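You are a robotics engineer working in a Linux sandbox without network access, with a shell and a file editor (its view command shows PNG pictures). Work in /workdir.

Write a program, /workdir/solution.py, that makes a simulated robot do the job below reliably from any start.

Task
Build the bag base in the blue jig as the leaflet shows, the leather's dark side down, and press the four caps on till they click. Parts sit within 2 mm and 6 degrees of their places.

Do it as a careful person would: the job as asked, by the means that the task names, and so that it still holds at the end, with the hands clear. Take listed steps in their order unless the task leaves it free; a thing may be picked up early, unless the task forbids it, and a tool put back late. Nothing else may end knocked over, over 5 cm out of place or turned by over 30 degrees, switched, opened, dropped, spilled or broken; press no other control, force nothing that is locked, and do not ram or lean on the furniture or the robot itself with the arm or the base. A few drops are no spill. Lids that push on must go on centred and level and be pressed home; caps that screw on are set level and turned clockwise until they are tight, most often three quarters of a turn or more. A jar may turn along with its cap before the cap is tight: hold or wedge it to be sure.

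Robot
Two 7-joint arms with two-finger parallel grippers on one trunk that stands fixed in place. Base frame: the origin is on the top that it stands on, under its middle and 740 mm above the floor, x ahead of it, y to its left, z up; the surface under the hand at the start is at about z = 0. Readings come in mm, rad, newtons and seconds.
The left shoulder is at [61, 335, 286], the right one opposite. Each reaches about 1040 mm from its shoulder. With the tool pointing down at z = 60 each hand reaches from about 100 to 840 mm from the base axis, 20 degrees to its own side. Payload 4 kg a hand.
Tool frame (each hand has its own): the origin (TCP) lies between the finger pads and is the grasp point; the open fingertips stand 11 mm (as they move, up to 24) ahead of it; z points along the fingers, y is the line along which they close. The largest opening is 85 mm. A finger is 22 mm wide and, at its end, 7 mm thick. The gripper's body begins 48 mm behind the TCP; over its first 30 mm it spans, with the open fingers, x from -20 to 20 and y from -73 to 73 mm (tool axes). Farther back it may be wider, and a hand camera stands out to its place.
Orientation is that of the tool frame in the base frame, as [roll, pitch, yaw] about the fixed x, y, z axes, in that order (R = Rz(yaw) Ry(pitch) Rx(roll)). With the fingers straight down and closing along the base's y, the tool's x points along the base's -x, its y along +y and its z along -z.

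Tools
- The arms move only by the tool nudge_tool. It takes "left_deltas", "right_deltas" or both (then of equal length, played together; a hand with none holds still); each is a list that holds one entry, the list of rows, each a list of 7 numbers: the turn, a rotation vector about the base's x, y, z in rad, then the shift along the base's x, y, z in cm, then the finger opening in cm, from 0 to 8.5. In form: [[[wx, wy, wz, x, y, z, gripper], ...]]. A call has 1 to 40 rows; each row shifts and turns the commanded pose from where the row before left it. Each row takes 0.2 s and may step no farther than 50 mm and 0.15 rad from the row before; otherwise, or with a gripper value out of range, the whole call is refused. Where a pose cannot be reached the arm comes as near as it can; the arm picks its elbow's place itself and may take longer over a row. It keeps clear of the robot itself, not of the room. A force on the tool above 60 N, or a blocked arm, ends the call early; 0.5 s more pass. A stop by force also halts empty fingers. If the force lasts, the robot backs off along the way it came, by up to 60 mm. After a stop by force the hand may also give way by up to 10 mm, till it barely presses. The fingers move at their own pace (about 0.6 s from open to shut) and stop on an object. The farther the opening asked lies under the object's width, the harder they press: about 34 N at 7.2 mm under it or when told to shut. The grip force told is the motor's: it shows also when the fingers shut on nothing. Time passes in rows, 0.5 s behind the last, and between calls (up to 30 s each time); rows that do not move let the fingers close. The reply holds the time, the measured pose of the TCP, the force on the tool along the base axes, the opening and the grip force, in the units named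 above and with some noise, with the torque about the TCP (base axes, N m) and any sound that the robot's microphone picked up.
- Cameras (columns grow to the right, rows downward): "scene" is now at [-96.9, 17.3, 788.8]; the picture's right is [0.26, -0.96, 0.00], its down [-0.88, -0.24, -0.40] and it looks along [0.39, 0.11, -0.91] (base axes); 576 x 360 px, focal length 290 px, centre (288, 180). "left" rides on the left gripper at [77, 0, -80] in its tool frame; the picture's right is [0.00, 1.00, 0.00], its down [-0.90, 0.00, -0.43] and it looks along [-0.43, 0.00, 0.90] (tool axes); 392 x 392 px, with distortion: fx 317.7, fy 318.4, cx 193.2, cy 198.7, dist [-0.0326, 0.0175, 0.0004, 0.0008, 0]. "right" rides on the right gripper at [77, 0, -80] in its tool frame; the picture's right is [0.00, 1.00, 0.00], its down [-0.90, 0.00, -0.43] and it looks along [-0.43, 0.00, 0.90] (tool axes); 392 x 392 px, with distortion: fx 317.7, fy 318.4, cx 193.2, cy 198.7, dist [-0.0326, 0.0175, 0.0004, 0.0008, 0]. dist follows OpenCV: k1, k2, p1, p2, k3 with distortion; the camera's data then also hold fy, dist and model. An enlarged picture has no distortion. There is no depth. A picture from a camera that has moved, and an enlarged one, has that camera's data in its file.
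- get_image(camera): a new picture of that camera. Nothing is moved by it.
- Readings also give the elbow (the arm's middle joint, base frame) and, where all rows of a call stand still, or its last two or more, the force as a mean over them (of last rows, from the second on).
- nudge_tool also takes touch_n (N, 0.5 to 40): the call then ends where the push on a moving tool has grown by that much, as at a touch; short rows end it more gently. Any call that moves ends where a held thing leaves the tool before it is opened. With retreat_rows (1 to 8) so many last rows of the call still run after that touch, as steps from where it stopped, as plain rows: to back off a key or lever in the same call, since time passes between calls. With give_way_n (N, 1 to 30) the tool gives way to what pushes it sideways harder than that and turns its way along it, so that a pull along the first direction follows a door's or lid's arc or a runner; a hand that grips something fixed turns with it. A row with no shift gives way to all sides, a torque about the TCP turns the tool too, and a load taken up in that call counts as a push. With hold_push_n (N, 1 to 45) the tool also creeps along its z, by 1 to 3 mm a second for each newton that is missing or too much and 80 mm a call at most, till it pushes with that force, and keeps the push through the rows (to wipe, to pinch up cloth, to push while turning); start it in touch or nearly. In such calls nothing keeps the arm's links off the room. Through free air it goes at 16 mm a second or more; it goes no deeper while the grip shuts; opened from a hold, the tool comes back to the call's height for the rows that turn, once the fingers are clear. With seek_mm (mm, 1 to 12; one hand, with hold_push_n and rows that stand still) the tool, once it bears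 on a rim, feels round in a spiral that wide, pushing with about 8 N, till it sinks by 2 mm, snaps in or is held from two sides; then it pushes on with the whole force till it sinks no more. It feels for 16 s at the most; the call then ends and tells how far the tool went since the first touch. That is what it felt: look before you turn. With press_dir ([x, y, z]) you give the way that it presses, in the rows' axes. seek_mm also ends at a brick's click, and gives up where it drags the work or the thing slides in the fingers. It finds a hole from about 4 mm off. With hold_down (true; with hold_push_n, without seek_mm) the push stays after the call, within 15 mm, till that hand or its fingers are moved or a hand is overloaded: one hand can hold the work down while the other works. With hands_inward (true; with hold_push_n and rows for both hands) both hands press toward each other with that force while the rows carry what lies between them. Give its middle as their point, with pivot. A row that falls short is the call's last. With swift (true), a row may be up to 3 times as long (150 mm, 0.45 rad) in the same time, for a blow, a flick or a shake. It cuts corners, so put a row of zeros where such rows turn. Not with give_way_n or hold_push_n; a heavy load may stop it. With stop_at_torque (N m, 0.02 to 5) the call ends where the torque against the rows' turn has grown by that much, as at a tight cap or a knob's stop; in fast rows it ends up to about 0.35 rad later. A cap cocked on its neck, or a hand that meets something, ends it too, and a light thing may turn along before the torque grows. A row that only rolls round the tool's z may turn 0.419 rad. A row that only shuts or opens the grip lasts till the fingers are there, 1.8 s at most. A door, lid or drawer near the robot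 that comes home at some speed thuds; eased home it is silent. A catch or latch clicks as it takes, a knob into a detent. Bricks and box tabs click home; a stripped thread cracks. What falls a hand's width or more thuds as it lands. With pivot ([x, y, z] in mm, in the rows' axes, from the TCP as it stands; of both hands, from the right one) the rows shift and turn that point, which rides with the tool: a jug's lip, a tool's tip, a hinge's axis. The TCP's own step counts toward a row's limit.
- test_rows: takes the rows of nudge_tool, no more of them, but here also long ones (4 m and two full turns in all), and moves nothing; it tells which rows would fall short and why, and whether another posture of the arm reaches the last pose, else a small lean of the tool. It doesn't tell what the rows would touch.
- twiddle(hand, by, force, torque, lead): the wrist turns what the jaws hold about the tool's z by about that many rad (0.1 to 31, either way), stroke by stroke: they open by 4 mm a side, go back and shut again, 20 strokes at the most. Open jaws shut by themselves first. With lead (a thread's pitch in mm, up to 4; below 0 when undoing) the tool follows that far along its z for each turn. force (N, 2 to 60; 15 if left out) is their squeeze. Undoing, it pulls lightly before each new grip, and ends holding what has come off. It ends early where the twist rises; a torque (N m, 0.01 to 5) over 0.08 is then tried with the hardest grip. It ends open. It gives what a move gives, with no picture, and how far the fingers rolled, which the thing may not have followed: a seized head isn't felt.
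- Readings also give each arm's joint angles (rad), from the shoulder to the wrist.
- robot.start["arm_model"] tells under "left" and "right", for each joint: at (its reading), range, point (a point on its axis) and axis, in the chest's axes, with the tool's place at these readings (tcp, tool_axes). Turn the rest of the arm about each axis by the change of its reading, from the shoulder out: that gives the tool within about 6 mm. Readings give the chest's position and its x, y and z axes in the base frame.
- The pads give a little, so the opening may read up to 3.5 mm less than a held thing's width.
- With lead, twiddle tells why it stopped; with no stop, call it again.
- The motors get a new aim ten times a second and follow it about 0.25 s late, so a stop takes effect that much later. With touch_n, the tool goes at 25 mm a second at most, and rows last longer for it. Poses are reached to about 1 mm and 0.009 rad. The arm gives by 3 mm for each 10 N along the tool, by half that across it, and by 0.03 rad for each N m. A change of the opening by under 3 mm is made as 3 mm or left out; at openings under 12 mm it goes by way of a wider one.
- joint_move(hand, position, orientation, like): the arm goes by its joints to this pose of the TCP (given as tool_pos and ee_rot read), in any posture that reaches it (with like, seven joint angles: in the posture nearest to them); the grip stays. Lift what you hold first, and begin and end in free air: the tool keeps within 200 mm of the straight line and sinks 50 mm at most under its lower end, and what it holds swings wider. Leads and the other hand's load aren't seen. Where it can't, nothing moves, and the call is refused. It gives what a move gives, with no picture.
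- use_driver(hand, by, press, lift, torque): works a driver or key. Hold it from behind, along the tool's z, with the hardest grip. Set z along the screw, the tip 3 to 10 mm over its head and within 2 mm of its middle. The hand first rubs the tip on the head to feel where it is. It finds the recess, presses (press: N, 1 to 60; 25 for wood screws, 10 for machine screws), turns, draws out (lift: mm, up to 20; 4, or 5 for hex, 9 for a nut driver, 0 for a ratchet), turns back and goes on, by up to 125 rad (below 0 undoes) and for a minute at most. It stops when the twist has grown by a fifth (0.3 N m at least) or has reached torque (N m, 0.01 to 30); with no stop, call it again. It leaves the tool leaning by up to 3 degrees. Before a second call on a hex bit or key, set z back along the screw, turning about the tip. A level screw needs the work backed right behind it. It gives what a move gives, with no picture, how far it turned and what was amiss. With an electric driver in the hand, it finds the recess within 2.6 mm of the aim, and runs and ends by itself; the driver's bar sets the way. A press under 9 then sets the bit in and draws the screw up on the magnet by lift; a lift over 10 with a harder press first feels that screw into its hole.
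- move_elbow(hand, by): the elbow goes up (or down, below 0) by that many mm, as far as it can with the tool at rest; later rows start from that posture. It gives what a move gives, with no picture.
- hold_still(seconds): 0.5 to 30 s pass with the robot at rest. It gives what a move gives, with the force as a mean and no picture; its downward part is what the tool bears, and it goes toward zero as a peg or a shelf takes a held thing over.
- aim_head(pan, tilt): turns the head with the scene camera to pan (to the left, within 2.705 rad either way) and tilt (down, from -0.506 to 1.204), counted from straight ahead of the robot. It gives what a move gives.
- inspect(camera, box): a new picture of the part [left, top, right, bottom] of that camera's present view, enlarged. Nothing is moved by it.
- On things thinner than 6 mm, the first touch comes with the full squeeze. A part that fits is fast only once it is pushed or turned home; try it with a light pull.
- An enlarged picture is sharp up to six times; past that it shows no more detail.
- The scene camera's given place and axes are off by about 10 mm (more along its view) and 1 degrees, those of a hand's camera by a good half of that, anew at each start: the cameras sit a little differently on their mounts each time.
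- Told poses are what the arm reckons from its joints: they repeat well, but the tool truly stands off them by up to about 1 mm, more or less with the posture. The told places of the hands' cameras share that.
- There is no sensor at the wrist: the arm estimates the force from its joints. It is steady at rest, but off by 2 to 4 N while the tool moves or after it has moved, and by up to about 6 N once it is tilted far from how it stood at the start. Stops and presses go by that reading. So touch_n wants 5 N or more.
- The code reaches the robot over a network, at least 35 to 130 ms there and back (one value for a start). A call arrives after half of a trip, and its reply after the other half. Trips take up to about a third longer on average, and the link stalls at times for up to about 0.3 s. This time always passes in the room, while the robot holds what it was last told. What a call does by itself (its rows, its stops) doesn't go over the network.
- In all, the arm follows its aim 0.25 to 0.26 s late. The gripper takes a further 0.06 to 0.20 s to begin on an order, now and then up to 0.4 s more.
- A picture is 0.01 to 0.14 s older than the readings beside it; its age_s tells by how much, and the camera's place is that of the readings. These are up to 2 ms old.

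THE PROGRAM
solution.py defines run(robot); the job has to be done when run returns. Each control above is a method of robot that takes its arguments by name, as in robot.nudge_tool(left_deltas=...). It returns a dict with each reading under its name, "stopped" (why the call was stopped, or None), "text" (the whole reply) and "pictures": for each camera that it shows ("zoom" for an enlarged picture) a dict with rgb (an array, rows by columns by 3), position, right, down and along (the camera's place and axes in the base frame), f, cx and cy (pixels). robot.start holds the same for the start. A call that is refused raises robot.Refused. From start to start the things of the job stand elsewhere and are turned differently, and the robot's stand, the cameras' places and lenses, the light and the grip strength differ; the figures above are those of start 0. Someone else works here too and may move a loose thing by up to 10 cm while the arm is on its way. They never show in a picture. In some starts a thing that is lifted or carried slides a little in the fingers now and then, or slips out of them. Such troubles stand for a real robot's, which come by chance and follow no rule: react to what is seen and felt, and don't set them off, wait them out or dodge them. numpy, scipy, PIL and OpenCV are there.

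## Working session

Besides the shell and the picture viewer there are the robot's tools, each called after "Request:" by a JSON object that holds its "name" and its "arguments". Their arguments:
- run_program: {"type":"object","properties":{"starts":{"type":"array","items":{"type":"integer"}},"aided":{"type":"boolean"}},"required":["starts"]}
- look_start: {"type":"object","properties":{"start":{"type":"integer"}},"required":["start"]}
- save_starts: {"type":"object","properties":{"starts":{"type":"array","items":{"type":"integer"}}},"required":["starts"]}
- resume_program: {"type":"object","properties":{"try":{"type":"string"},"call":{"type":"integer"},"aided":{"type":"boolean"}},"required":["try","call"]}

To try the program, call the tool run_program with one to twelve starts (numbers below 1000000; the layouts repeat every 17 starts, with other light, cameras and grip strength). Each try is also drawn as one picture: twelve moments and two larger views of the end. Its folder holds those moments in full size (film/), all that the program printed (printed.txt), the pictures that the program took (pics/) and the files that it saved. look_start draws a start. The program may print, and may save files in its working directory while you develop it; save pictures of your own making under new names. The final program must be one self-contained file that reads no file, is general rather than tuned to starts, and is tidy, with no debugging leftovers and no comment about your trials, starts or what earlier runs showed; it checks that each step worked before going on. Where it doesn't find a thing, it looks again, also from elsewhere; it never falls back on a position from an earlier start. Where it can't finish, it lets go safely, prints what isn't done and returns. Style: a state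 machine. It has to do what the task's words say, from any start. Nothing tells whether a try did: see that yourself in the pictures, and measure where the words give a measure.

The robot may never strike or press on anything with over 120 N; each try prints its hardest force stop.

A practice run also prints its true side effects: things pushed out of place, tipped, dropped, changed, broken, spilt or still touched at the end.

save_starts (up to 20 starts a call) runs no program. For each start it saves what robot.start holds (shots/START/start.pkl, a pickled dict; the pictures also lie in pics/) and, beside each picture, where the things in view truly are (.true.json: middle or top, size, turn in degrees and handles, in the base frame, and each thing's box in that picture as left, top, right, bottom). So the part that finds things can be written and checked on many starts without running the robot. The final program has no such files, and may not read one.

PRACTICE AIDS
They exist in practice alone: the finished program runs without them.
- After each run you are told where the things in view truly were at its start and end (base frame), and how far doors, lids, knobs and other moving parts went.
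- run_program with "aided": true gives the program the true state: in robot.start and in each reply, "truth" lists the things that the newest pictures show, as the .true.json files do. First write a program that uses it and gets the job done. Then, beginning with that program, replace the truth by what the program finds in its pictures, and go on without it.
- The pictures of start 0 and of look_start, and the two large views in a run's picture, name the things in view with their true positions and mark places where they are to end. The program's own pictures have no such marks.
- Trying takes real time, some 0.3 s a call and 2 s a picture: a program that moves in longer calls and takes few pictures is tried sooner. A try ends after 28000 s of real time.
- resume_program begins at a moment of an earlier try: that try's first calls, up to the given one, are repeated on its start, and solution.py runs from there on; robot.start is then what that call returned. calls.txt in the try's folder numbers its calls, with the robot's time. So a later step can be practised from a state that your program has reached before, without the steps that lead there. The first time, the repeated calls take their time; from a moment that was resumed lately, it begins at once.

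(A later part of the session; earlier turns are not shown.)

```bash
cd /workdir && cat src/22_find.py src/24_fit.py
```

```text
# ---------------------------------------------------------------- finding things roughly

def likeness(picture, colours, kind):
    """From 0 to 1: how well the colours agree with those of this kind of thing."""
    if kind == "leather":
        return np.maximum(likeness(picture, colours, "light side"), likeness(picture, colours, "dark side"))
    red, yellow = picture.tints(colours)
    if kind == "foot":
        least = BRASS_YELLOWNESS * np.interp(colours[..., 1], (210, 250), (1.0, 0.5))  # glare pales it
        return np.clip((yellow - least) * 8 + 0.5, 0, 1) * (red < 0.6)
    own_red, own_yellow, red_spread, yellow_spread = TINTS[kind]
    return np.exp(-(((red - own_red) / red_spread) ** 2 + ((yellow - own_yellow) / yellow_spread) ** 2) ** 2)


def share(picture, kind, frame, half):
    """How much of a patch in the frame's xy plane shows the colour of this kind of thing."""
    colours, points = picture.plan(frame, half, 1.0)
    return float(np.mean(likeness(picture, colours, kind) * picture.shows(points)))


def likeness_plan(pictures, kind, middle, half, scale):
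    """The likeness over a level patch, put together from the pictures, and each pixel's point."""
    plan = 0.0
    for picture in pictures:
        colours, points = picture.plan(Frame.level(middle), half, scale)
        plan = np.maximum(plan, picture.shows(points) * likeness(picture, colours, kind))
    return plan.astype(np.float32), points


def find_slab(pictures, kind, middle, half):
    """The frame of the jig or of a panel, from its colour and size; None where it isn't seen."""
    size = JIG_SIZE if kind == "jig" else PANEL_SIZE
    scale, border = 0.5, 8.0
    plan, points = likeness_plan(pictures, kind, middle, half, scale)
    reach = int((np.hypot(*size) / 2 + border) * scale)
    xs, ys = np.meshgrid(*[np.arange(-reach, reach + 1) / scale] * 2)

    def rectangle(yaw, size):
        beyond = np.maximum(np.abs(xs * np.cos(yaw) + ys * np.sin(yaw)) - size[0] / 2,
                            np.abs(ys * np.cos(yaw) - xs * np.sin(yaw)) - size[1] / 2)
        return np.clip(0.5 - beyond * scale, 0, 1)

    def best_place(yaw):
        inside = rectangle(yaw, size)
        around = rectangle(yaw, size + 2 * border) - inside
        if kind == "jig":
            inside -= rectangle(yaw, PANEL_SIZE)  # where panels may cover it
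        pattern = (inside / inside.sum() - around / around.sum()).astype(np.float32)
        _, score, _, (column, row) = cv2.minMaxLoc(cv2.filter2D(plan, -1, pattern, borderType=cv2.BORDER_CONSTANT))
        return score, yaw, row, column

    yaw = max(map(best_place, np.arange(0, np.pi, 0.1)))[1]
    score, yaw, row, column = max(map(best_place, yaw + np.linspace(-0.07, 0.07, 11)))
    return Frame.level(points[row, column], yaw % np.pi) if score > (0.45 if kind == "jig" else 0.25) else None


def find_small(picture, kind, middle, half):
    """Places that may hold a foot or a cap, each with a score: brass spots, or grey ones unlike all round them."""
    colours, points = picture.plan(Frame.level(middle), half, 1.0)

    def blurred(plan, width):
        return cv2.GaussianBlur(np.float32(plan), (0, 0), width)

    score = blurred(likeness(picture, colours, kind), 3)
    if kind == "cap":
        light = np.log(colours.mean(-1) + 8)
        detail = np.abs(blurred(light, 1) - blurred(light, 3))
        traits = blurred(np.dstack([*picture.tints(colours), 0.4 * light, 3 * detail]), 3.5)
        shifts = np.rint(20 * heading(np.arange(48) * np.pi / 24)[:, :2]).astype(int)
        unlike = np.min([np.linalg.norm(traits - np.roll(traits, shift, (0, 1)), axis=-1) for shift in shifts], axis=0)
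        grey_round = np.median([np.roll(score, shift, (0, 1)) for shift in shifts], axis=0)
        print_round = blurred(light < blurred(light, 10) - 0.3, 30) * grey_round > 0.012  # as on the leaflet
        score = np.tanh(6 * unlike) * np.minimum(1, 2 * score) * (1 - 0.3 * grey_round) * ~print_round
    score = score * picture.shows(points, 8 * picture.pixels_per_mm(middle))
    peaks = (score > 0.3) & (score == cv2.dilate(score, np.ones((19, 19))))
    return list(zip(score[peaks], points[peaks]))


def learn_wood(pictures, jig, margin):
    """The colour of the board round the jig, as this camera gives it."""
    samples = []
    for picture in pictures:
        colours, points = picture.plan(jig, JIG_SIZE / 2 + margin, 0.5)
        beside = np.any(np.abs(jig.inner(points)[..., :2]) > JIG_SIZE / 2 + 10, axis=-1)
        samples.append(colours[beside & picture.shows(points) & (colours.max(-1) < 250)])
    return np.median(np.concatenate(samples), axis=0)


# ---------------------------------------------------------------- measuring things finely

@dataclass
class Outline:
    """Points on a thing's upper edges, in its own frame, with counterclockwise tangents.

    `walls` marks the points that have a low wall beneath them. `contrast` weighs the
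    colours' change outward across the edge; None takes any change.
    """
    points: np.ndarray
    tangents: np.ndarray
    walls: np.ndarray
    contrast: tuple = None

    def __add__(self, other):
        return Outline(np.vstack([self.points, other.points]), np.vstack([self.tangents, other.tangents]),
                       np.append(self.walls, other.walls), self.contrast)

    def only(self, chosen):
        return Outline(self.points[chosen], self.tangents[chosen], self.walls[chosen], self.contrast)

    def distinct(self, picture, frame):
        """The points in view, but for those whose wall shows and doubles the edge."""
        facing = np.sum((frame.inner(picture.camera.p) - self.points) * np.cross(self.tangents, UP), axis=1) > 0
        return self.only(picture.shows(frame.outer(self.points), 4) & ~(facing & self.walls))

    def seen(self, picture, frame):
        """The points' pixels and outward directions in the picture."""
        pixels = picture.project(frame.outer(self.points))
        along = unit(picture.project(frame.outer(self.points + 0.1 * self.tangents)) - pixels)
        return pixels, along[:, ::-1] * [-1, 1]

    def slopes(self, picture):
        if self.contrast is None:
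            return picture.slopes
        return [(slope @ np.float32(self.contrast))[..., None] for slope in picture.slopes]

    def strength(self, slopes):
        return np.linalg.norm(slopes, axis=-1) if self.contrast is None else slopes[..., 0]


def circles(middles, radius, contrast=None, count=48):
    angles = np.arange(count) * 2 * np.pi / count
    points = (np.reshape(middles, (-1, 1, 3)) + radius * heading(angles)).reshape(-1, 3)
    return Outline(points, np.resize(heading(angles + np.pi / 2), points.shape), np.full(len(points), False), contrast)


class Drum(Outline):
    """The outline of a cap in any position: its rims and its bore where they show, and its flanks."""

    def distinct(self, picture, frame):
        eye = unit(frame.inner(picture.camera.p) + UP * CAP_HEIGHT / 2)
        outline = circles(-UP * CAP_HEIGHT, BORE_RADIUS, count=24).only(np.full(24, eye[2] < -0.2))
        for z, radius, face in ((0.0, CAP_CROWN_RADIUS, 1), (-CAP_HEIGHT, CAP_RADIUS, -1)):
            rim = circles(UP * z, radius)
            outline += rim.only((rim.points[:, :2] @ eye[:2] > 0) | (face * eye[2] > 0.1))
        if abs(eye[2]) < 0.9:
            across, steps = unit(np.cross(eye, UP)) * CAP_RADIUS, np.arange(1.5, CAP_HEIGHT - 0.5, 0.8)[:, None]
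            for side in (1, -1):
                outline += Outline(side * across - UP * steps, UP + 0 * steps, np.full(len(steps), False))
        return outline.distinct(picture, frame)

    def slopes(self, picture):
        return picture.sharp_slopes


def panel_outline():
    """The holes and the straight edges of a panel, from the middle of its upper face."""
    outline = circles(PATTERN, HOLE_RADIUS, count=24)
    for quarter in range(4):
        outward, along = heading(quarter * np.pi / 2), heading((quarter + 1) * np.pi / 2)
        distance, half = PANEL_SIZE[quarter % 2] / 2, PANEL_SIZE[1 - quarter % 2] / 2 - PANEL_CORNER
        steps = np.arange(-half, half, 2.5)[:, None]
        outline += Outline(outward * distance + along * steps, along + 0 * steps, np.full(len(steps), True))
    return outline


POCKET = circles(np.zeros(3), POCKET_RADIUS, contrast=(-0.5, 0.0, 1.0))
POCKET_PAIR = circles(PATTERN[:2] * [0, 1, 0], POCKET_RADIUS, POCKET.contrast)
HEAD = circles(np.zeros(3), HEAD_RADIUS)
PIN_TIP = circles(np.zeros(3), PIN_TIP_RADIUS, contrast=(0.0, -1.0, 0.0), count=32)
CROWN = circles(np.zeros(3), CAP_CROWN_RADIUS)
UNDERSIDE = circles(np.zeros(3), CAP_RADIUS) + circles(np.zeros(3), BORE_RADIUS, count=32)
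DRUM = Drum(CROWN.points, CROWN.tangents, CROWN.walls)
PANEL = panel_outline()


def match(picture, frame, outline, reach):
    """The frame, shifted in its plane by up to `reach`, at which the picture shows the outline best, and a score."""
    scale = picture.pixels_per_mm(frame.p)
    shrink = min(1.0, 4.0 / scale)
    span = int(reach * scale * shrink) + 1
    slopes = [np.atleast_3d(cv2.resize(s, None, fx=shrink, fy=shrink, interpolation=cv2.INTER_AREA))
              for s in outline.slopes(picture)]
    soft = 2 * np.median(np.hypot(*slopes)) + 0.5
    damping = np.sqrt((slopes[0] ** 2 + slopes[1] ** 2).sum(-1, keepdims=True)) + 2 * soft
    across, down = (np.pad(s / damping, ((2 * span,) * 2, (2 * span,) * 2, (0, 0))) for s in slopes)
    pixels, normals = outline.distinct(picture, frame).seen(picture, frame)
    score = np.zeros((2 * span + 1,) * 2, np.float32)
    for (x, y), (nx, ny) in zip(np.rint((pixels + 0.5) * shrink - 0.5).astype(int) + span, np.float32(normals)):
        window = np.s_[max(y, 0):y + 2 * span + 1, max(x, 0):x + 2 * span + 1]
        if across[window].shape[:2] == score.shape:
            strength = outline.strength(across[window] * nx + down[window] * ny)
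            score += strength * np.abs(strength)
    shift = (np.array(cv2.minMaxLoc(score)[3]) - span) / shrink
    return Frame(picture.on_plane(picture.project(frame.p) + shift, frame.p[2]), frame.R), float(score.max())


def trace(picture, frame, outline, width):
    """Looks across each point of the outline for the strongest edge within `width`.

    Gives the points in view, the edges' pixels, their normals, and which edges run the outline's way.
    """
    outline = outline.distinct(picture, frame)
    if not len(outline.points):
        return outline.points, np.zeros((0, 2)), np.zeros((0, 2)), np.zeros(0, bool)
    pixels, normals = outline.seen(picture, frame)
    steps = np.linspace(-1, 1, 33) * max(width * picture.pixels_per_mm(frame.p), 2.5)
    grid = np.float32(pixels[:, None] + steps[:, None] * normals[:, None])
    across, down = (np.atleast_3d(cv2.remap(s, grid[..., 0], grid[..., 1], cv2.INTER_CUBIC))
                    for s in outline.slopes(picture))
    nx, ny = normals.T[..., None, None]
    strength = outline.strength(across * nx + down * ny)
    each, best = np.arange(len(pixels)), np.argmax(strength[:, 1:-1], axis=1) + 1
    before, peak, after = (strength[each, best + k] for k in (-1, 0, 1))
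    between = np.clip((after - before) / (2 * np.maximum(2 * peak - before - after, 1e-6)), -1, 1)
    offsets = steps[best] + between * (steps[1] - steps[0])
    aligned = peak > 2 * np.abs(outline.strength(down * nx - across * ny)[each, best])
    return outline.points, pixels + offsets[:, None] * normals, normals, aligned


def fit(pictures, frame, outline, free, widths=(1.5, 0.7, 0.6)):
    """Fits the outline to the pictures' edges; `free` names the ways it may move, from "xyzuvw" (shifts, turns).

    Gives the frame and the share of the outline that the pictures bear out.
    """
    axes = np.diag([1, 1, 1] + [1 / np.abs(outline.points).max()] * 3)[["xyzuvw".index(way) for way in free]]
    slacks = [max(0.2 * picture.pixels_per_mm(frame.p), 0.8) for picture in pictures]

    def misses(step):
        moved = frame.moved(step @ axes)
        return np.concatenate([np.sum((picture.project(moved.outer(points)) - edges) * normals, -1) / slack
                               for picture, slack, (points, edges, normals, _) in zip(pictures, slacks, traces)])

    for width in widths:
        traces = [trace(picture, frame, outline, width) for picture in pictures]
        aligned = np.concatenate([traced[3] for traced in traces])
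        if aligned.sum() < 12:
            return frame, 0.0
        step = least_squares(lambda s: np.append(misses(s)[aligned], 0.1 * s), np.zeros(len(free)),
                             loss="cauchy", f_scale=max(0.6, width / 2), max_nfev=30).x
        support = float(np.mean(aligned & (np.abs(misses(step)) < 1)))
        frame = frame.moved(step @ axes)
    return frame, support


def best_supported(fits):
    return max(fits, key=lambda found: found[1])


def locate(picture, frame, outline, reach, free="xy"):
    return fit([picture], match(picture, frame, outline, reach)[0], outline, free)


def locate_circle(picture, point, outline, reach):
    """As locate, for a level circle at a known height, which may look a little larger or smaller than it is."""
    frame, support = locate(picture, Frame.level(point), outline, reach, "xyz")
    return Frame.level(picture.on_plane(picture.project(frame.p), point[2])), support


def pattern_frame(places):
    """The level frame that lays the hole pattern best on these four places."""
    middle = np.mean(places, axis=0)
    turn = np.sum(((places - middle) @ [1, 1j, 0]) * (PATTERN @ [1, -1j, 0]))
    return Frame.level(middle, np.angle(turn))


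def calibrate_camera(sights, jig, error):
    """Finds a hand camera's error and the jig's frame from sights (picture, pocket's number, pixel)."""
    def misses(x):
        pockets = Frame.level((x[6], x[7], JIG_TOP), x[8]).outer(PATTERN)
        for picture, _, _ in sights:
            picture.camera = picture.told.moved(x[:6])
        return np.concatenate([x[:3] / 4 / len(sights), x[3:6] * 120 / len(sights)]
                              + [picture.project(pockets[k]) - pixel for picture, k, pixel in sights])

    x = least_squares(misses, [*error, *jig.p[:2], jig.yaw], loss="soft_l1", f_scale=0.4, x_scale="jac").x
    return x[:6], Frame.level((x[6], x[7], JIG_TOP), x[8]), float(np.std(misses(x)[6:]))


def axis_frame(point, yaw, tilt):
    """The frame of a round part whose axis is tilted from upright toward the heading `yaw`."""
    return Frame(np.array(point, float), Rotation.from_euler("ZY", [yaw, tilt]).as_matrix())


def border_of(picture, mask, near, reach):
    """Pixels along the true outer borders of the mask's patches that lie within reach of this point, or None."""
    scale = picture.pixels_per_mm(near)
    lines = cv2.findContours(np.uint8(mask) & (1 - picture.hidden), cv2.RETR_EXTERNAL, cv2.CHAIN_APPROX_NONE)[0]
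    lines = [line[:, 0] for line in lines if cv2.contourArea(line) > (reach * scale) ** 2 / 40
             and np.linalg.norm(line[:, 0].mean(0) - picture.project(near)) < reach * scale]
    border = np.vstack([np.zeros((0, 2), int), *lines])
    cut = cv2.dilate(picture.hidden, np.ones((7, 7)), borderValue=1)
    border = border[cut[border[:, 1], border[:, 0]] == 0]
    return border[::len(border) // 150 + 1] if len(border) > 20 else None


def outside(picture, border, frame, shapes):
    """How far (mm) each of the border's pixels lies outside the silhouette of these convex shapes."""
    ways = heading(np.arange(360) * np.pi / 180)[:, :2].T
    beyond = [np.max(border @ ways - np.max(picture.project(frame.outer(shape)) @ ways, axis=0), axis=1)
              for shape in shapes]
    return np.min(beyond, axis=0) / picture.pixels_per_mm(frame.p)


def fit_brass(pictures, near):
    """Lays a foot's silhouette, at any tilt, on the brass near this point. Gives its frame and the support."""
    rim = heading(np.arange(24) * np.pi / 12)
    head = np.vstack([rim * HEAD_RADIUS, rim * HEAD_RADIUS - UP * (HEAD_HEIGHT - 1), rim * 6.6 - UP * HEAD_HEIGHT])
    pin = np.vstack([rim * PIN_RADIUS, rim * PIN_RADIUS + UP * (PIN_LENGTH - 2.5), rim + UP * PIN_LENGTH])
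    borders = []
    for picture in pictures:
        colours = cv2.GaussianBlur(picture.rgb, (0, 0), 1)
        brass, yellow = likeness(picture, colours, "foot") > 0.5, picture.tints(colours)[1]
        scale = picture.pixels_per_mm(near)
        close = cv2.distanceTransform(np.uint8(~brass), cv2.DIST_L2, 3) < 4 * scale
        ground = cv2.medianBlur(np.uint8(np.clip(yellow * 80 + 128, 0, 255)), 2 * min(int(14 * scale), 120) + 1)
        mirroring = close & (yellow > (ground - 128.0) / 80 + 0.5)  # faces that mirror what the foot lies on
        borders.append(border_of(picture, brass | mirroring, near, 18))
        if borders[-1] is None:
            return None, 0.0

    def misses(x):
        frame = axis_frame(x[:3], x[3], x[4])
        return np.concatenate([outside(*view, frame, (head, pin)) for view in zip(pictures, borders)])

    starts = [(yaw, np.pi / 2) for yaw in np.arange(8) * np.pi / 4] + [(0.0, 0.1)]
    bounds = np.array([(-np.inf, np.inf)] * 2 + [(0, 60), (-np.inf, np.inf), (-2.1, 2.1)]).T  # it cannot stand on its pin
    best = min((least_squares(misses, [*near, *start], bounds=bounds, loss="soft_l1", f_scale=0.4, max_nfev=25,
                              x_scale=[1, 1, 1, 0.1, 0.1]) for start in starts), key=lambda found: found.cost)
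    return axis_frame(best.x[:3], *best.x[3:]), float(np.mean(np.abs(best.fun) < 0.7))


def fit_colour(picture, kind, slab):
    """Lays a panel's silhouette, at any tilt, on its colour in the picture. Gives its frame and the support."""
    mask = np.uint8(likeness(picture, cv2.GaussianBlur(picture.rgb, (0, 0), 1), kind) > 0.3)
    border = border_of(picture, cv2.morphologyEx(mask, cv2.MORPH_OPEN, np.ones((5, 5))), slab.p, 42)
    if border is None:
        return None, 0.0
    along = slab.inner(picture.on_plane(border, slab.p[2]))[:, 0]
    weights = np.where(np.abs(along) > 70, 1.0, 0.3)  # the ends tell most about the tilt
    rim = heading(np.arange(24) * np.pi / 12 + 0.01)
    face = rim * PANEL_CORNER + np.sign(rim) * [*(PANEL_SIZE / 2 - PANEL_CORNER), 0]
    body = np.vstack([face, face - UP * PANELS[kind]])

    def misses(step):
        return weights * (outside(picture, border, slab.moved(step), [body]) + 0.5 / picture.pixels_per_mm(slab.p))

    best = min((least_squares(misses, [0, 0, 5, roll, 0, 0], loss="soft_l1", f_scale=0.5, max_nfev=40,
                              x_scale=[1, 1, 1, 0.04, 0.01, 0.01]) for roll in (0.0, 0.5, -0.5, 1.0, -1.0)),
               key=lambda found: found.cost)
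    return slab.moved(best.x), float(np.mean(np.abs(best.fun) < 1))


def measure_panel(picture, kind, slab):
    """A loose panel's frame (in the middle of its upper face), or None."""
    flat, _ = fit([picture], slab, PANEL, "xyzw", widths=(5.0, 2.5, 1.5))
    frame, support = fit([picture], flat, PANEL, "xyzuvw")
    if support < 0.78:
        patch, share = fit_colour(picture, kind, slab)
        if share > max(support, 0.6):
            return patch
    return frame if support > 0.55 else None


def match_in_space(pictures, near, outline, heights):
    """Finds a level circle in two pictures taken from different places; it is likely at one of these heights."""
    first, _ = match(pictures[0], Frame.level(near), outline, 10)
    ray = pictures[0].rays(pictures[0].project(first.p))

    def guess(z):
        return Frame.level(first.p + ray * (z - first.p[2]) / ray[2])

    frame, support = best_supported(fit(pictures, guess(z), outline, "xyz") for z in np.arange(5.0, 58.0, 2.0))
    likely = min(heights, key=lambda z: abs(z - frame.p[2]))
    return fit(pictures, guess(likely), outline, "xy")[0] if abs(likely - frame.p[2]) < 2 else frame, support


def measure_foot(pictures, near):
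    """A foot's frame (on its axis, where the pin leaves the head), or None."""
    rough, share = fit_brass(pictures, near)
    if rough is None:
        return None
    standing = rough.tilt < 0.25
    frame, support = match_in_space(pictures, rough.p if standing else near, HEAD, SURFACES + HEAD_HEIGHT)
    if support > (0.55 if standing else 0.7):
        return frame
    return rough if share > 0.6 else None


def crossing(pictures, points):
    """The point nearest to the rays from each picture's camera through its point."""
    rays = [unit(point - picture.camera.p) for picture, point in zip(pictures, points)]
    across = [np.eye(3) - np.outer(ray, ray) for ray in rays]
    return np.linalg.solve(sum(across), sum(a @ point for a, point in zip(across, points)))


def fit_drum(pictures, near):
    """Lays a tilted or lying cap's outline on two pictures. Gives its frame and the support."""
    guesses = []
    for tilt, yaw in product((0.5, 1.5, 1.9, np.pi - 0.5), np.arange(24) * np.pi / 12):
        frame = axis_frame(near, yaw, tilt).moved([0, 0, CAP_HEIGHT / 2, 0, 0, 0])
        frames, scores = zip(*(match(picture, frame, DRUM, 14) for picture in pictures))
        guesses.append((sum(scores), Frame(crossing(pictures, [found.p for found in frames]), frame.R)))
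    guesses.sort(key=lambda guess: -guess[0])
    ways = [way for _, frame in guesses[:10] for way in (frame, frame.moved([0, 0, -CAP_HEIGHT, np.pi, 0, 0]))]
    return best_supported(fit(pictures, way, DRUM, "xyzuv", widths=(1.0, 0.7, 0.6)) for way in ways)


def measure_cap(pictures, near):
    """A cap's frame (in the middle of its crown), or None."""
    surfaces = np.array([0.0, BOARD_TOP, STACK_TOPS[-1]])
    upright, support = match_in_space(pictures, near, CROWN, surfaces + CAP_HEIGHT)
    face, share = match_in_space(pictures, near, UNDERSIDE, surfaces + CAP_HEIGHT + CAP_DOME)
    found = [(upright, support), (axis_frame(face.p - UP * CAP_HEIGHT, 0.0, np.pi), share)]
    if max(support, share) < 0.7:
        found.append(fit_drum(pictures, near))
    frame, support = best_supported(found)
    return frame if support > 0.5 else None
```

```bash
cd /workdir && cat src/30_arm.py
```

```text
# ---------------------------------------------------------------- robot

class Camera:
    """Takes enlarged pictures of chosen places."""

    def __init__(self, robot, name):
        self.robot = robot
        self.name = name
        self.lens = robot.start["pictures"][name]
        self.error = np.zeros(6)
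        self.wood = np.ones(3)

    def picture(self, told, points=None):
        """A picture of these points (or of the whole view) by the camera at its told place."""
        view = Picture(self.lens, told, self.error)
        low, high = np.zeros(2), view.size.astype(float)
        if points is not None:
            pixels = view.project(np.reshape(points, (-1, 3)))
            span = np.clip(np.max(np.ptp(pixels, axis=0) / view.size), 1 / 6, 1) * view.size
            low = np.clip((pixels.min(0) + pixels.max(0) - span) / 2, 0, view.size - span)
            high = low + span
        reply = self.robot.inspect(camera=self.name, box=[int(round(v)) for v in (*low, *high)])
        return Picture(reply["pictures"]["zoom"], told, self.error, self.wood)

    def balance(self, pictures, jig, margin=30.0):
        """Take the board's colour in these pictures as the one that all colours are counted from."""
        self.wood = learn_wood(pictures, jig, margin)
        for picture in pictures:
            picture.wood = self.wood


class Arm:
    """One arm with its gripper and camera. Heights are over the table as this arm feels it."""

    def __init__(self, robot, name):
        self.robot = robot
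        self.name = name
        self.side = 1 if name == "left" else -1
        self.camera = Camera(robot, name)
        self.reply = robot.start
        self.gap = 85.0
        self.table = 0.0
        self.clicked = False  # set when the microphone picks up a click
        self.calibrated = False
        self.parked = self.has_parked = False
        self.shoulder = np.array(robot.start["arm_model"][name]["point"][1]) + robot.start["chest position"]
        self.aim = hand_pose(self.frame, 0.0)
        self.mount = self.frame.inverse().times(told_camera(self.camera.lens))

    # -- readings

    def reading(self, key):
        return self.reply[f"{self.name}_{key}"]

    @property
    def frame(self):
        axes = Rotation.from_euler("xyz", self.reading("ee_rot")).as_matrix()
        return Frame(np.array(self.reading("tool_pos")) + FINGERTIP * axes[:, 2] - UP * self.table, axes)

    @property
    def pose(self):
        return hand_pose(self.frame, self.aim[3])

    @property
    def opening(self):
        return self.reading("finger_gap")

    @property
    def lens_place(self):
        """The camera's true place in the hand."""
        return self.mount.moved(self.camera.error)

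    def rest(self):
        self.reply = self.robot.hold_still(seconds=0.5)

    def look(self, points=None):
        """A picture whose camera is placed by the hand's own reading, so that both agree."""
        self.rest()
        picture = self.camera.picture(self.frame.times(self.mount), points)
        for side in (1, -1):
            picture.hide(self.frame.outer(finger_points(self.opening, side)))
        return picture

    # -- reach

    def bearing(self, point):
        return float(np.arctan2(point[1] - self.shoulder[1], point[0] - self.shoulder[0]))

    def wound(self, point, yaw):
        """The same yaw, in the turn that the wrist's last joint can take at this point."""
        middle = self.bearing(point) + self.side * np.pi
        return middle + wrap(yaw - middle)

    def comfort(self, target):
        """How far (mm) the arm stays from the ends of its reach, and the hand from the robot's own posts."""
        spine = hand_frame(target).outer(HAND_SPINE)
        distance = np.linalg.norm(spine[-1] - self.shoulder)
        posts = (((0, 0), 75.0), (self.shoulder[:2], 115.0), (self.shoulder[:2] * [1, -1], 130.0))
        room = min(np.linalg.norm(spine[:, :2] - post, axis=1).min() - radius for post, radius in posts)
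        return min(distance - WRIST_REACH[0], WRIST_REACH[1] - distance, room)

    def reaches(self, *path):
        rows = self.rows(path, step=150.0, turn=0.6)
        text = self.robot.test_rows(**{f"{self.name}_deltas": [rows]})["text"]
        return "fall short" not in text

    # -- moves

    def steps(self, path, step, turn=0.13):
        """The poses along a path, in steps no longer than these."""
        poses = [self.aim]
        for target in path:
            start = poses[-1]
            swing = np.abs(target[3:] - start[3:])
            length = np.linalg.norm(target[:3] - start[:3]) + FINGERTIP * swing[1:].sum()
            count = int(max(np.ceil(length / step), np.ceil(np.linalg.norm(swing) / turn), len(poses) == 1))
            poses += [start + (target - start) * (k + 1) / count for k in range(count)]
        return poses

    def rows(self, path, step, turn=0.13):
        frames = [hand_frame(p).moved([0, 0, -FINGERTIP, 0, 0, 0]) for p in self.steps(path, step, turn)]
        return [[*Rotation.from_matrix(b.R @ a.R.T).as_rotvec().tolist(), *((b.p - a.p) / 10).tolist(), self.gap / 10]
                for a, b in zip(frames, frames[1:])]

    def still(self, count):
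        return [[0, 0, 0, 0, 0, 0, self.gap / 10]] * count

    def play(self, rows, **options):
        """Run the rows. Gives why they were stopped, or None."""
        self.parked = False
        for first in range(0, len(rows), 40):
            self.reply = self.robot.nudge_tool(**{f"{self.name}_deltas": [rows[first:first + 40]]}, **options)
            self.clicked |= any(sound in str(self.reply.get("heard")) for sound in ("snap", "click"))
            if self.reply["stopped"]:
                return self.reply["stopped"]
        return None

    def move(self, *path, step=30.0, slack=3.0):
        """Go through free air along these poses, to within `slack` of the last."""
        for way in (path, path[-1:]):
            stopped = self.play(self.rows(way, step))
            self.aim = path[-1].copy()
            miss = np.abs((self.pose - self.aim) * [1, 1, 1, 120, 120, 120]).max()
            if stopped or miss > 3:
                self.aim = self.pose
            if stopped:
                raise Setback(f"the {self.name} arm was stopped: {stopped}")
            if miss <= slack:
                return
        raise Setback(f"the {self.name} arm fell short")

    def feel(self, target, force, step):
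        """Go slowly to this pose, or to a touch on the way. Tells whether it touched."""
        stopped = self.play(self.rows([target], step), touch_n=force)
        self.aim = np.where(target != self.aim, self.pose, self.aim) if stopped else target.copy()
        if stopped and "as much as was asked" not in stopped:
            self.aim = self.pose
            raise Setback(f"the {self.name} arm was stopped: {stopped}")
        return bool(stopped)

    def lower(self, z, force=7.0, step=2.5):
        """Go straight down to this height, or to a touch. Tells whether it touched."""
        return self.feel(pose(at_height(self.aim, z), *self.aim[3:]), force, step)

    def push(self, force):
        """Press straight down with this force."""
        self.lower(self.aim[2] - force * 0.8, force, step=1.0)

    def feel_way_in(self):
        """With the held part on a rim, feel round for the hole. Tells whether it is in."""
        stopped = self.play(self.still(5), hold_push_n=10.0, seek_mm=4.0)
        self.aim = self.pose
        return bool(stopped) and "it sank" in stopped

    def settle(self, target, tolerance=0.3):
        """Come down on a pose again and again, correcting the aim, till the reading agrees."""
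        offset = np.zeros(6)
        for attempt in range(7):
            self.move(raised(target + offset, 3) + [0, 0, 0, 0.03 * (attempt > 0), 0, 0], target + offset, step=12.0)
            miss = self.pose - target
            if np.hypot(miss[0], miss[1]) < tolerance + 0.03 * attempt and abs(miss[3]) < 0.004:
                return
            offset -= miss * (1.0 if attempt == 0 else 0.6)

    def grip(self, gap):
        self.gap = float(gap)
        self.play(self.still(3))

    def rise(self, z, step=20.0):
        """Go straight up to this height, if lower."""
        if self.aim[2] < z:
            self.move(pose(at_height(self.aim, z), *self.aim[3:]), step=step)

    def route(self, target):
        """The way to a pose: up to the travelling height, across, and down. It turns where there is room."""
        distance, turn = level_distance(self.aim, target), np.abs(target[3:] - self.aim[3:]).max()
        if distance < 20 and turn < 0.6 and self.aim[2] > 55:
            return [pose(at_height(target, max(self.aim[2], target[2])), *target[3:]), target]
        start, end = (pose(at_height(p, max(p[2], TRAVEL_HEIGHT)), *p[3:]) for p in (self.aim, target))
        if distance < 120 and turn < 0.6:
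            return [start, end, target]
        between = [pose((ROOMY, np.clip(p[1], -ROOMY, ROOMY), p[2]), *p[3:]) for p in (start, end) if p[0] < ROOMY - 20]
        return [start, *between, end, target]

    def lift_elbow(self):
        """Where the elbow leans out toward the room, bring it back up over the arm."""
        elbow = np.array(self.reading("elbow")) - self.shoulder
        along = unit(wrist_of(self.aim) - self.shoulder)
        out, up = elbow - along * (elbow @ along), unit(UP - along * along[2])
        way = np.linalg.norm(out) * up - out
        if way[2] > 4 and self.side * way[1] < 0 and self.side * elbow[1] > -150:
            with suppress(self.robot.Refused):
                self.reply = self.robot.move_elbow(hand=self.name, by=float(way[2] + 5))

    def travel(self, target, *beyond, step=30.0):
        """Go along the route in legs, minding the elbow before each."""
        poses = self.steps([*self.route(target), *beyond], step)
        gone = np.cumsum(np.linalg.norm(np.diff([wrist_of(p)[:2] for p in poses], axis=0), axis=1))
        legs = np.floor(gone / (gone[-1] + 1) * np.ceil(gone[-1] / 130))
        for leg in np.unique(legs):
            self.lift_elbow()
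            self.move(*np.array(poses[1:])[legs == leg], step=step + 1, slack=20.0)

    def view(self, point, yaw, distance):
        """The upright pose from which the camera has this point in the middle of its picture."""
        yaw = self.wound(point, yaw)
        lens = hand_frame(pose(np.zeros(3), yaw)).times(self.lens_place)
        return pose(point - lens.outer([0, 0, distance]), yaw)

    def come_out(self):
        if self.parked:
            self.move(pose(GATES[self.name], self.side * np.pi / 2), step=45.0)

    def park(self):
        """Stand high at the arm's own side with the elbow up, clear of the other arm and of the view."""
        if self.parked:
            return
        home = pose(PARKS[self.name], self.side * np.pi / 2)
        gate = pose(GATES[self.name], home[3])
        if self.has_parked and self.reaches(*self.route(gate), home):
            self.travel(gate, home, step=45.0)
        else:
            with suppress(Setback):
                self.rise(OVERVIEW_HEIGHT)
        tcp = hand_frame(home).moved([0, 0, -FINGERTIP, 0, 0, 0])
        bearing = self.side * self.bearing(home)
        like = [-bearing, 0.2, 0.0, 1.2, 0.0, 1.7, np.pi / 2 + bearing]
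        self.reply = self.robot.joint_move(hand=self.name, position=(tcp.p + UP * self.table).tolist(), like=like,
                                           orientation=Rotation.from_matrix(tcp.R).as_euler("xyz").tolist())
        self.aim = home
        self.parked = self.has_parked = True
```

```bash
cd /workdir && sed -n 1,430p src/40_build.py
```

```text
# ---------------------------------------------------------------- the job

OPENINGS = {"foot": 14.0, "cap": 24.0, "panel": 68.0}  # on the way down to a part, and to let it go
WIDTHS = {"foot": 2 * PIN_RADIUS, "cap": 2 * CAP_RADIUS, "panel": PANEL_SIZE[1]}
SQUEEZES = {"foot": 0.0, "cap": 0.0, "panel": 50.0}
UNDERSIDES = {"foot": HEAD_HEIGHT, "cap": CAP_HEIGHT, **PANELS}  # below the origin of a part's frame
AIM_SHIFTS = ((0, 0), (0, 0), (1.2, 0), (-1.2, 0), (0, 1.2), (0, -1.2))  # for the first try and after each miss
UPRIGHT = 0.2  # a foot or cap that is tilted more is first stood up
BLOCKED = 20.0  # the cost of a grasp that leaves a finger no room
PASSING_LEAN = np.pi / 4  # of both hands, to the panel that passes between them
PASSING_OFFSET = -76.0  # where along it the giving hand holds it


def shape_of(kind):
    return "panel" if kind in PANELS else kind


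def on_rack(panel):
    return panel.tilt < 0.04 and 1 < panel.p[2] - RAIL_TOP < 5.5


@dataclass
class Held:
    kind: str
    frame: Frame  # the part in the hand
    misses: int = 0
    setbacks: int = 0

    @property
    def lean(self):
        """The hand's lean at which the part is upright."""
        return float(np.arctan2(self.frame.R[0, 2], -self.frame.R[2, 2]))

    def centre(self):
        """The fingers, as they shut, draw the part to their middle and set it square to their pads."""
        self.frame = Frame(self.frame.p * [1, 0, 1], DOWN @ Rotation.from_euler("y", -self.lean).as_matrix())

    def carried_to(self, point, yaw, pitch=0.0):
        """The hand's pose that brings the part to this point, at this yaw, upright or pitched."""
        return hand_pose(axis_frame(point, yaw, pitch).times(self.frame.inverse()), yaw)


class Builder:
    """The state machine. Each state is a method that gives the next one, or raises a Setback."""

    def __init__(self, robot):
        self.robot = robot
        self.troubles = (Setback, robot.Refused, ValueError, cv2.error)
        self.arms = [Arm(robot, "left"), Arm(robot, "right")]
        self.arm = self.arms[0]  # the one at work
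        self.scene = Camera(robot, "scene")
        self.jig = None  # the middle of its top, x along it
        self.sightings = {}  # kind: rough frames of the loose ones, likeliest first
        self.in_vain = []  # (kind, point) of the tries that fetched no part
        self.rack = []  # the panels' places on the rails
        self.stands = []  # boxes round the rails and the pegs
        self.bare = []  # points of the board where nothing lies
        self.feet = [False] * 4
        self.layers = 0
        self.caps = [False] * 4
        self.sighted = False  # whether the pins have been measured for the next panel
        self.held = None
        self.stuck = 0  # setbacks since a part was last fitted
        self.chance = np.random.default_rng(0)

    def run(self):
        state = self.survey
        for _ in range(MOST_STEPS):
            try:
                state = state()
            except self.troubles as setback:
                print(f"Setback: {setback}")
                self.stuck += 1
                state = self.recover
            if state is None:
                return
            if self.stuck > MOST_SETBACKS_A_PART:
                break
        self.give_up()

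    @property
    def wanted(self):
        """The kind of part that the leaflet asks for next."""
        if not all(self.feet):
            return "foot"
        return list(PANELS)[self.layers] if self.layers < len(PANELS) else "cap"

    @property
    def fitting(self):
        """The state that fits the held part."""
        return {"foot": self.fit_foot, "panel": self.fit_panel, "cap": self.fit_cap}[shape_of(self.held.kind)]

    # -- what is known of the table

    def over_jig(self, z):
        return Frame.level(at_height(self.jig.p, z), self.jig.yaw)

    def places(self, z):
        """The four pockets' axes, at this height."""
        return self.over_jig(z).outer(PATTERN)

    def take_jig(self, frame):
        """Note the jig's new place, keeping its pockets' numbers."""
        self.jig = Frame.level(at_height(frame.p, JIG_TOP), self.jig.yaw + wrap(frame.yaw - self.jig.yaw, np.pi))

    def loose_panels(self):
        return [panel for kind in list(PANELS)[self.layers:] for panel in self.sightings.get(kind, [])]

    def boxes(self, but_near=None):
        """What the hand has to keep clear of."""
        boxes = [(Frame.level(at_height(foot.p, 33.0)), 9.0) for foot in self.sightings["foot"]]
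        boxes += [(Frame.level(pin), 4.0) for pin, filled in zip(self.places(PIN_TOP + 3), self.feet) if filled]
        boxes += [(panel, PANEL_SIZE / 2) for panel in self.loose_panels()] + self.stands
        boxes += [(self.over_jig(JIG_TOP - 4), JIG_SIZE / 2), (self.jig, JIG_SIZE / 2 - 9)]
        if self.layers:
            boxes.append((self.over_jig(STACK_TOPS[self.layers]), PANEL_SIZE / 2))
        return [box for box in boxes if but_near is None or level_distance(box[0].p, but_near) > 14]

    def tried(self, kind, point):
        """How often such a part was sought here in vain."""
        return sum(was == kind and level_distance(point, place) < 12 for was, place in self.in_vain)

    def ranked(self, kind, spots):
        """Frames at the spots (score, point), one for each; those that were looked at in vain come later."""
        frames = []
        for _, point in sorted(spots, key=lambda spot: -spot[0] * 0.75 ** self.tried(kind, spot[1])):
            if all(level_distance(point, other.p) > 12 for other in frames):
                frames.append(Frame.level(point))
        return frames

    def note_loose_parts(self, views, half):
        """From views (picture, its middle) of the table, note where the parts lie that are not on the jig."""
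        pictures = [picture for picture, _ in views]
        for kind in list(PANELS)[self.layers:]:
            panel = find_slab(pictures, kind, (*TABLE_MIDDLE, 24.0), TABLE_HALF)
            self.sightings[kind] = [panel] if panel else []
        covered = [(self.jig, JIG_SIZE / 2 - 5)]
        posts = [(0.0, 0.0), *(arm.shoulder for arm in self.arms)]
        for kind, slabs in (("foot", covered), ("cap", covered + [(p, PANEL_SIZE / 2 + 14) for p in self.loose_panels()])):
            spots = [spot for picture, middle in views for spot in find_small(picture, kind, middle, half)]
            self.sightings[kind] = self.ranked(kind, [
                (score, point) for score, point in spots
                if clearance(point[None], slabs) > 0 and np.all(np.abs(point[:2] - TABLE_MIDDLE) < TABLE_HALF)
                and all(level_distance(point, post) > POST_RADIUS for post in posts)])

    # -- choosing poses

    def use(self, arm):
        for other in self.arms:
            if other is not arm:
                other.park()
        self.arm = arm
        arm.come_out()

    def strain(self, arm, path):
        """How ill a path suits an arm. Setbacks add chance, so that another way gets tried."""
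        comfort = min(arm.comfort(target) for target in path)
        twist = max(abs(target[3] - arm.bearing(target) - arm.side * np.pi) for target in path)
        return (max(0.0, 15 - comfort) / 10 + max(0.0, 5 - comfort) / 4 + 10 * max(0.0, twist - 2.7)
                + 0.1 * abs(path[0][3] - arm.aim[3]) + 1.0 * (arm is not self.arm)
                + self.chance.uniform(0, np.clip(self.stuck - 1, 0, 4)))

    def choose(self, options):
        """Takes the cheapest of the options (cost, arm, path) that is in reach; gives its path."""
        ranked = sorted(options, key=lambda option: option[0] + self.strain(*option[1:]))
        for batch in (ranked[:15], ranked[15:90]):
            for arm in dict.fromkeys(option[1] for option in batch):
                self.use(arm)
                for _, _, path in [option for option in batch if option[1] is arm]:
                    if arm.reaches(*arm.route(path[0]), *path[1:]):
                        return path
        raise Setback("no way to reach it")

    def jig_yaws(self, across):
        """The two yaws of the hand with its camera along the jig or across it, each with a cost."""
        usual = 0.0 if across else self.arm.side * np.pi / 2
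        nearest = usual + wrap(self.jig.yaw + across * np.pi / 2 - usual, np.pi)
        return [(cost, self.arm.wound(self.jig.p, nearest + turn)) for cost, turn in ((0.0, 0.0), (5.0, np.pi))]

    def small_grasps(self, arm, kind, part):
        """Ways (cost, pose) to take a foot by its pin, or a cap by its sides."""
        slant, all_round = np.sin(part.tilt), np.arange(12) * np.pi / 6
        if part.tilt < UPRIGHT:
            leans = (0.0, 0.2, -0.2, 0.4, -0.4, 0.55) if kind == "foot" else (0.0, 0.2, -0.2)
            ways = [(12 * lean ** 2, yaw, lean, 0.0, 0.0) for yaw in all_round for lean in leans]
        elif slant < UPRIGHT:
            ways = [(0.0, yaw, -0.3, 0.0, 0.0) for yaw in all_round]
        else:
            along = np.arctan2(-part.R[1, 2], -part.R[0, 2])
            angles = (0.0, 0.2, -0.2, 0.4, -0.4)
            ways = [((5 * abs(turn) + 12 * abs(roll)) * (1 + 2 * abs(lean)) + 3 * abs(lean + 0.05) + 2 * back,
                     along + turn + back, lean, roll, turn)
                    for turn, lean, roll, back in product(angles, angles, (0.0, 0.25, -0.25), (0.0, np.pi))]
        points, boxes = hand_points(OPENINGS[kind]), self.boxes(but_near=part.p)
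        shifts = (0.0, 6.0, -6.0) if kind == "cap" or part.tilt < UPRIGHT else (0.0,)  # from the pads' middle
        grasps = []
        for (cost, yaw, lean, roll, turn), shift in product(ways, shifts):
            if kind == "foot":
                tips = part.outer([0, 0, 3.0 + 9.5 * slant + 9 * abs(turn)]) - UP * 5 * slant ** 2
            else:
                tips = part.outer([0, 0, -CAP_HEIGHT / 2])
                tips[2] -= (CAP_RADIUS - 2.5) * slant + (CAP_HEIGHT / 2 - 1.4) * abs(np.cos(part.tilt))
            tips += UP * max(0.0, 11 * abs(lean) - 1.6) + shift * heading(yaw)
            grasp = pose(tips, arm.wound(tips, yaw), lean, roll)
            cramped = max(0.0, 6 - clearance(hand_frame(grasp).outer(points), boxes))
            grasps.append((cost + cramped + abs(shift) * (0.5 + 5 * abs(lean)), grasp))
        return grasps

    def panel_grasps(self, arm, kind, part, offsets=(0.0, 28.0, -28.0, 73.0, -73.0), leans=(0.0, 0.2, -0.2)):
        """Ways (cost, pose) to take a panel across its width; one that lies amiss is taken deeper."""
        points, boxes = np.vstack([hand_points(OPENINGS["panel"]), hand_points(WIDTHS["panel"])]), self.boxes()
        depth = PANELS[kind] + (2.5 if on_rack(part) else 7.0)
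        ways = []
        for offset, turn, lean in product(offsets, (0.0, np.pi), leans):
            tips = part.outer([offset * np.cos(turn), 0, 5 * abs(lean) - depth - finger_rise(WIDTHS["panel"])])
            hand = Frame(tips, part.R @ Rotation.from_euler("ZY", [turn, lean]).as_matrix() @ DOWN)
            grasp = hand_pose(hand, arm.wound(tips, part.yaw + turn))
            lift = lift_over(hand.outer(points), boxes)
            cost = abs(offset) / 50 + 5 * abs(lean) + 0.3 * abs(grasp[3] - arm.side * np.pi / 2) + 0.3 * lift
            ways.append((cost + BLOCKED * (lift > depth - 2.5), raised(grasp, lift)))
        return ways

    def passing_grasps(self, arm, kind, part):
        """The way to take a panel that is to be turned over: by its far end, leaning toward the jig."""
        return [(cost, grasp) for cost, grasp in self.panel_grasps(arm, kind, part, [PASSING_OFFSET], [PASSING_LEAN])
                if heading(grasp[3]) @ (self.jig.p - part.p) > 0]

    def small_strokes(self, part):
        """Ways (cost, points) for the fingertips to push a foot or a cap to where there is room."""
        middle, boxes = part.outer([0, 0, -4.0]) - UP, self.boxes()
        return [(max(0.0, 6 - clearance(around(middle + 25 * way, 8), boxes))
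                 + level_distance(middle + 25 * way, WORK_MIDDLE) / 25, [middle - 28 * way, middle + 2 * way])
                for way in heading(np.arange(12) * np.pi / 6)]

    def panel_strokes(self, panel):
        """Ways (cost, points) to push a panel clear: sideways by an end that stands out, else lengthwise."""
        boxes, strokes = self.boxes(), []
        for end in (1, -1):
            low = min(panel.outer([end * 90, side * PANEL_SIZE[1] / 2, -6])[2] for side in (1, -1))
            flat = Frame.level(at_height(panel.p, max(low, 0.0)), panel.yaw + (end < 0) * np.pi)

            def crowding(xs, ys):
                rooms = [clearance(flat.outer([[x, y, 4]]), boxes) for x, y in product(xs, ys)]
                return np.mean(20 - np.clip(rooms, 0, 20))

            strokes.append((10 + crowding((-110, -130, -150), (-42, 0, 42)) / 2, flat.outer([[120, 0, 0], [60, 0, 0]])))
            for side in (1, -1):
                uphill = side * flat.R[:, 1] @ -panel.R[:, 2]
                strokes.append((crowding((30, 60, 90), side * np.array([32, 45, 60])) + 30 * max(uphill, 0.0),
                                flat.outer([[80, -side * 47, 0], [80, 0, 0]])))
        return strokes

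    def in_line(self, start, end, yaw):
        """Ways (cost, path) to carry the held panel between the rack and the jig, lengthwise past the pins."""
        near, far = sorted((self.jig.inner(start), self.jig.inner(end)), key=lambda point: abs(point[0]))
        first, last = self.held.carried_to(start, self.arm.aim[3]), self.held.carried_to(end, yaw)
        vias = [[np.copysign(max(off, abs(near[0])), far[0]), *near[1:]] for off in (190.0, 150.0, 110.0, 70.0)]
        return [(0.5 * k, [first, self.held.carried_to(self.jig.outer(via), yaw), last]) for k, via in enumerate(vias)]

    def rack_landings(self):
        """Ways (cost, path) to lay the held panel on a free place of the rack."""
        ways = []
        for place, shift, turn in product(self.rack, (0.0, 25.0, -25.0), (0.0, np.pi)):
            point, yaw = place.outer([shift, 0, 0]), self.arm.wound(place.p, place.yaw + turn)
            down = self.held.carried_to(at_height(point, RAIL_TOP + PANELS[self.held.kind]), yaw)
            crowded = sum(max(0.0, 75 - level_distance(place.p, panel.p)) for panel in self.loose_panels())
            ways += [(cost + crowded + abs(shift) / 25 + abs(yaw - self.arm.aim[3]), [*path, down])
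                     for cost, path in self.in_line(at_height(self.part.p, 85.0), at_height(point, 85.0), yaw)]
        return ways

    def board_landings(self):
        """Ways (cost, path) to put the held foot or cap on the bare board, as upright as the hand allows."""
        arm, held = self.arm, self.held
        lean = np.clip(held.lean, -0.4, 1.05)
        points, boxes = hand_points(OPENINGS["cap"]), self.boxes()
        ways = []
        for spot, yaw in product(self.bare, np.arange(4) * np.pi / 2):
            down = pose(np.zeros(3), arm.wound(spot, yaw), lean)
            down[:3] = spot + UP * UNDERSIDES[held.kind] - hand_frame(down).outer(held.frame.p)
            room = min(clearance(hand_frame(raised(down, 6)).outer(points), boxes), clearance(spot[None], boxes) - 20)
            wrist = wrist_of(down)
            folded = max(0.0, 380 - np.linalg.norm(wrist - arm.shoulder))
            if wrist[0] < WORK_MIDDLE[0] + 80:
                ways.append((max(0.0, 15 - room) + (level_distance(spot, self.jig.p) + 2 * folded) / 100,
                             [pose(at_height(down, TRAVEL_HEIGHT), down[3]), raised(down, 50), down]))
        return ways

    # -- steps that the states share

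    def grips(self, kind):
        return -2.5 < self.arm.opening - WIDTHS[shape_of(kind)] < 1.5

    @property
    def part(self):
        """The held part's frame."""
        return self.arm.frame.times(self.held.frame)

    def look_past_feet(self, point, half):
        """A picture of this point without the feet that stand bare in their pockets."""
        picture, rim = self.arm.look(around(point, half)), heading(np.arange(12) * np.pi / 6)
        for head, filled in zip(self.places(HEAD_TOP), self.feet):
            if filled and not self.layers and level_distance(head, point) < 80:
                picture.hide(head + np.vstack([rim * (HEAD_RADIUS + 1.5) - UP * depth for depth in (0, 4)]))
                picture.hide(head + np.vstack([rim * (PIN_RADIUS + 1.5) + UP * height for height in (0, PIN_LENGTH)]))
        return picture

    def look_from_above(self, point, half):
        """A picture of this point on the jig from straight above it, and the yaw to work there with."""
        arm, lean = self.arm, self.held.lean if self.held else 0.0
        options = []
        for (cost, across), turn in product(self.jig_yaws(True), (0.0, 0.4, -0.4)):
            view = pose(np.zeros(3), across + turn, max(lean, 0.0))
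            view[:3] = at_height(point - hand_frame(view).outer(arm.lens_place.p) - 8 * heading(view[3]), TRAVEL_HEIGHT)
            options.append((cost + 5 * abs(turn), arm, [view, pose(point + UP * 5, view[3], lean)]))
        view, _ = self.choose(options)
        arm.travel(view)
        return arm.look(around(point, half)), view[3]

    def hover(self, mouth, yaw, height):
        """The pose with the held part's underside this high over the point where it is to go in."""
        shift = np.array([*AIM_SHIFTS[self.held.misses], height + UNDERSIDES[self.held.kind]])
        return self.held.carried_to(mouth + shift, yaw)

    def insert(self, mouth, yaw, height, depth):
        """Lower the held part from this height over the mouth till it touches. Gives how deep it then is."""
        self.arm.settle(self.hover(mouth, yaw, height))
        if not self.arm.lower(self.arm.aim[2] - height - depth - 6, step=1.5):
            raise Setback(f"nothing was felt under the {self.held.kind}")
        return mouth[2] - self.part.p[2] + UNDERSIDES[self.held.kind]

    def missed(self):
        """The state after the held part did not go in."""
        print(f"The {self.held.kind} did not go in.")
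        self.arm.rise(TRAVEL_HEIGHT, step=8.0)
        self.held.misses += 1
        if self.held.misses < len(AIM_SHIFTS):
            return self.fitting
        raise Setback(f"the {self.held.kind} keeps missing its place")

    def let_go(self, gap):
        self.arm.move(raised(self.arm.aim, 0.5))
        self.arm.grip(gap)
        self.held = None
        self.arm.rise(TRAVEL_HEIGHT, step=12.0)

    # -- states: looking

    def survey(self):
        """Park both arms and look over the table with the scene camera."""
        for arm in self.arms[::-1]:
            arm.park()
        self.robot.aim_head(pan=0.0, tilt=1.2)
        told = told_camera(self.robot.get_image(camera="scene")["pictures"]["scene"])
        tiles = [np.array([x, y, 14.0]) for x, y in (*product((130, 390), (-370, -30, 310)), (-20, -170), (-20, 170))]
        pictures = [self.scene.picture(told, around(tile, [150, 190, 0])) for tile in tiles]
        if self.jig is None:
            self.scene.balance(pictures, Frame.level((*WORK_MIDDLE, BOARD_TOP), np.pi / 2), 70.0)
        jig = find_slab(pictures, "jig", (*TABLE_MIDDLE, 24.0), TABLE_HALF)
        if jig is None:
            raise Setback("the jig is not in sight")
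        if self.jig is None:
            self.jig = jig
            self.scene.balance(pictures, jig)
        self.take_jig(jig)
        self.note_loose_parts(list(zip(pictures, tiles)), (170.0, 230.0))
        if not any(arm.calibrated for arm in self.arms):
            self.rack = self.loose_panels()
            self.stands = [(panel.moved([along, 0, -3, 0, 0, 0]), (6.0, 44.0))
                           for panel in self.rack for along in (RAIL_OFFSET, -RAIL_OFFSET)]
            self.stands += [(Frame.level(at_height(cap.p, 24.0)), 9.0) for cap in self.sightings["cap"][:4]]
        wood, points = likeness_plan(pictures, "board", (*TABLE_MIDDLE, BOARD_TOP), TABLE_HALF, 0.5)
        room = cv2.distanceTransform(np.uint8(cv2.blur(wood, (3, 3)) > 0.4), cv2.DIST_L2, 3) * 2
        self.bare = list(points[::10, ::10][room[::10, ::10] > 35])
        return self.inspect if all(arm.calibrated for arm in self.arms) else self.calibrate

    def calibrate(self):
        """Find how a hand's camera truly sits, from the empty pockets, and feel the jig's height."""
        arm = next(arm for arm in self.arms[::-1] if not arm.calibrated)
        self.use(arm)
        along = self.jig_yaws(False)[0][1]
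        arm.gap = 85.0
        arm.travel(arm.view(self.jig.p, along, 270.0))
        pictures, seen_before = [arm.look()], self.jig
        arm.camera.balance(pictures, self.jig)
        jig = find_slab(pictures, "jig", at_height(self.jig.p, 24.0), 180.0)
        if jig is None or level_distance(jig.p, seen_before.p) > 40:
            raise Setback("the jig is not where it was seen")
        self.take_jig(jig)
        arm.gap = 0.0
        arm.travel(pose(self.jig.p + UP * 8, along))
        if not arm.lower(JIG_TOP - 7, step=1.0) or abs(arm.pose[2] - JIG_TOP) > 3:
            raise Setback("the jig's top is not where it should be")
        arm.table += arm.pose[2] - JIG_TOP
        arm.aim = arm.pose
        arm.rise(JIG_TOP + 15)
        arm.gap = 85.0
        sights, error = [], np.zeros(6)
        for turn, shift in ((0.0, 50.0), (0.0, -50.0), (1.0, 0.0), (-np.pi / 2, -50.0), (-np.pi / 2, 50.0), (-0.8, 0.0)):
            view = arm.view(self.jig.outer([0, shift, 0]), along + arm.side * turn, 195.0)
            if not arm.reaches(*arm.route(view)):
                continue
            arm.travel(view)
            picture = arm.look(self.jig.outer(PATTERN * [1.35, 2.7, 1]))
            picture.camera = picture.told.moved(error)
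            pairs = [match(picture, self.jig.moved([x, 0, 0, 0, 0, 0]), POCKET_PAIR, 24)[0] for x in PATTERN[::2, 0]]
            for k, place in enumerate(PATTERN * [0, 1, 0]):
                pocket, support = locate_circle(picture, pairs[k // 2].outer(place), POCKET, 6)
                if support > 0.6:
                    sights.append((picture, k, picture.project(pocket.p)))
            if len(sights) < 3:
                raise Setback("the pockets are not seen")
            error, self.jig, scatter = calibrate_camera(sights, self.jig, error)
        if len(sights) < 14 or scatter > 0.8:
            raise Setback("the views of the pockets do not agree")
        arm.camera.error = error
        arm.camera.balance([arm.look()], self.jig)
        arm.calibrated = True
        if all(arm.calibrated for arm in self.arms):
            return self.inspect
        self.correct_scene(self.jig.p - seen_before.p)
        return self.calibrate

    def correct_scene(self, shift):
        """Bring the scene camera, and what it has shown, in line with the hands."""
        told = told_camera(self.robot.get_image(camera="scene")["pictures"]["scene"])
        self.scene.error = np.append(shift @ told.R, np.zeros(3))
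        for frame in [*sum(self.sightings.values(), []), *(top for top, _ in self.stands)]:
            frame.p = frame.p + shift
        self.bare = [point + shift for point in self.bare]
```

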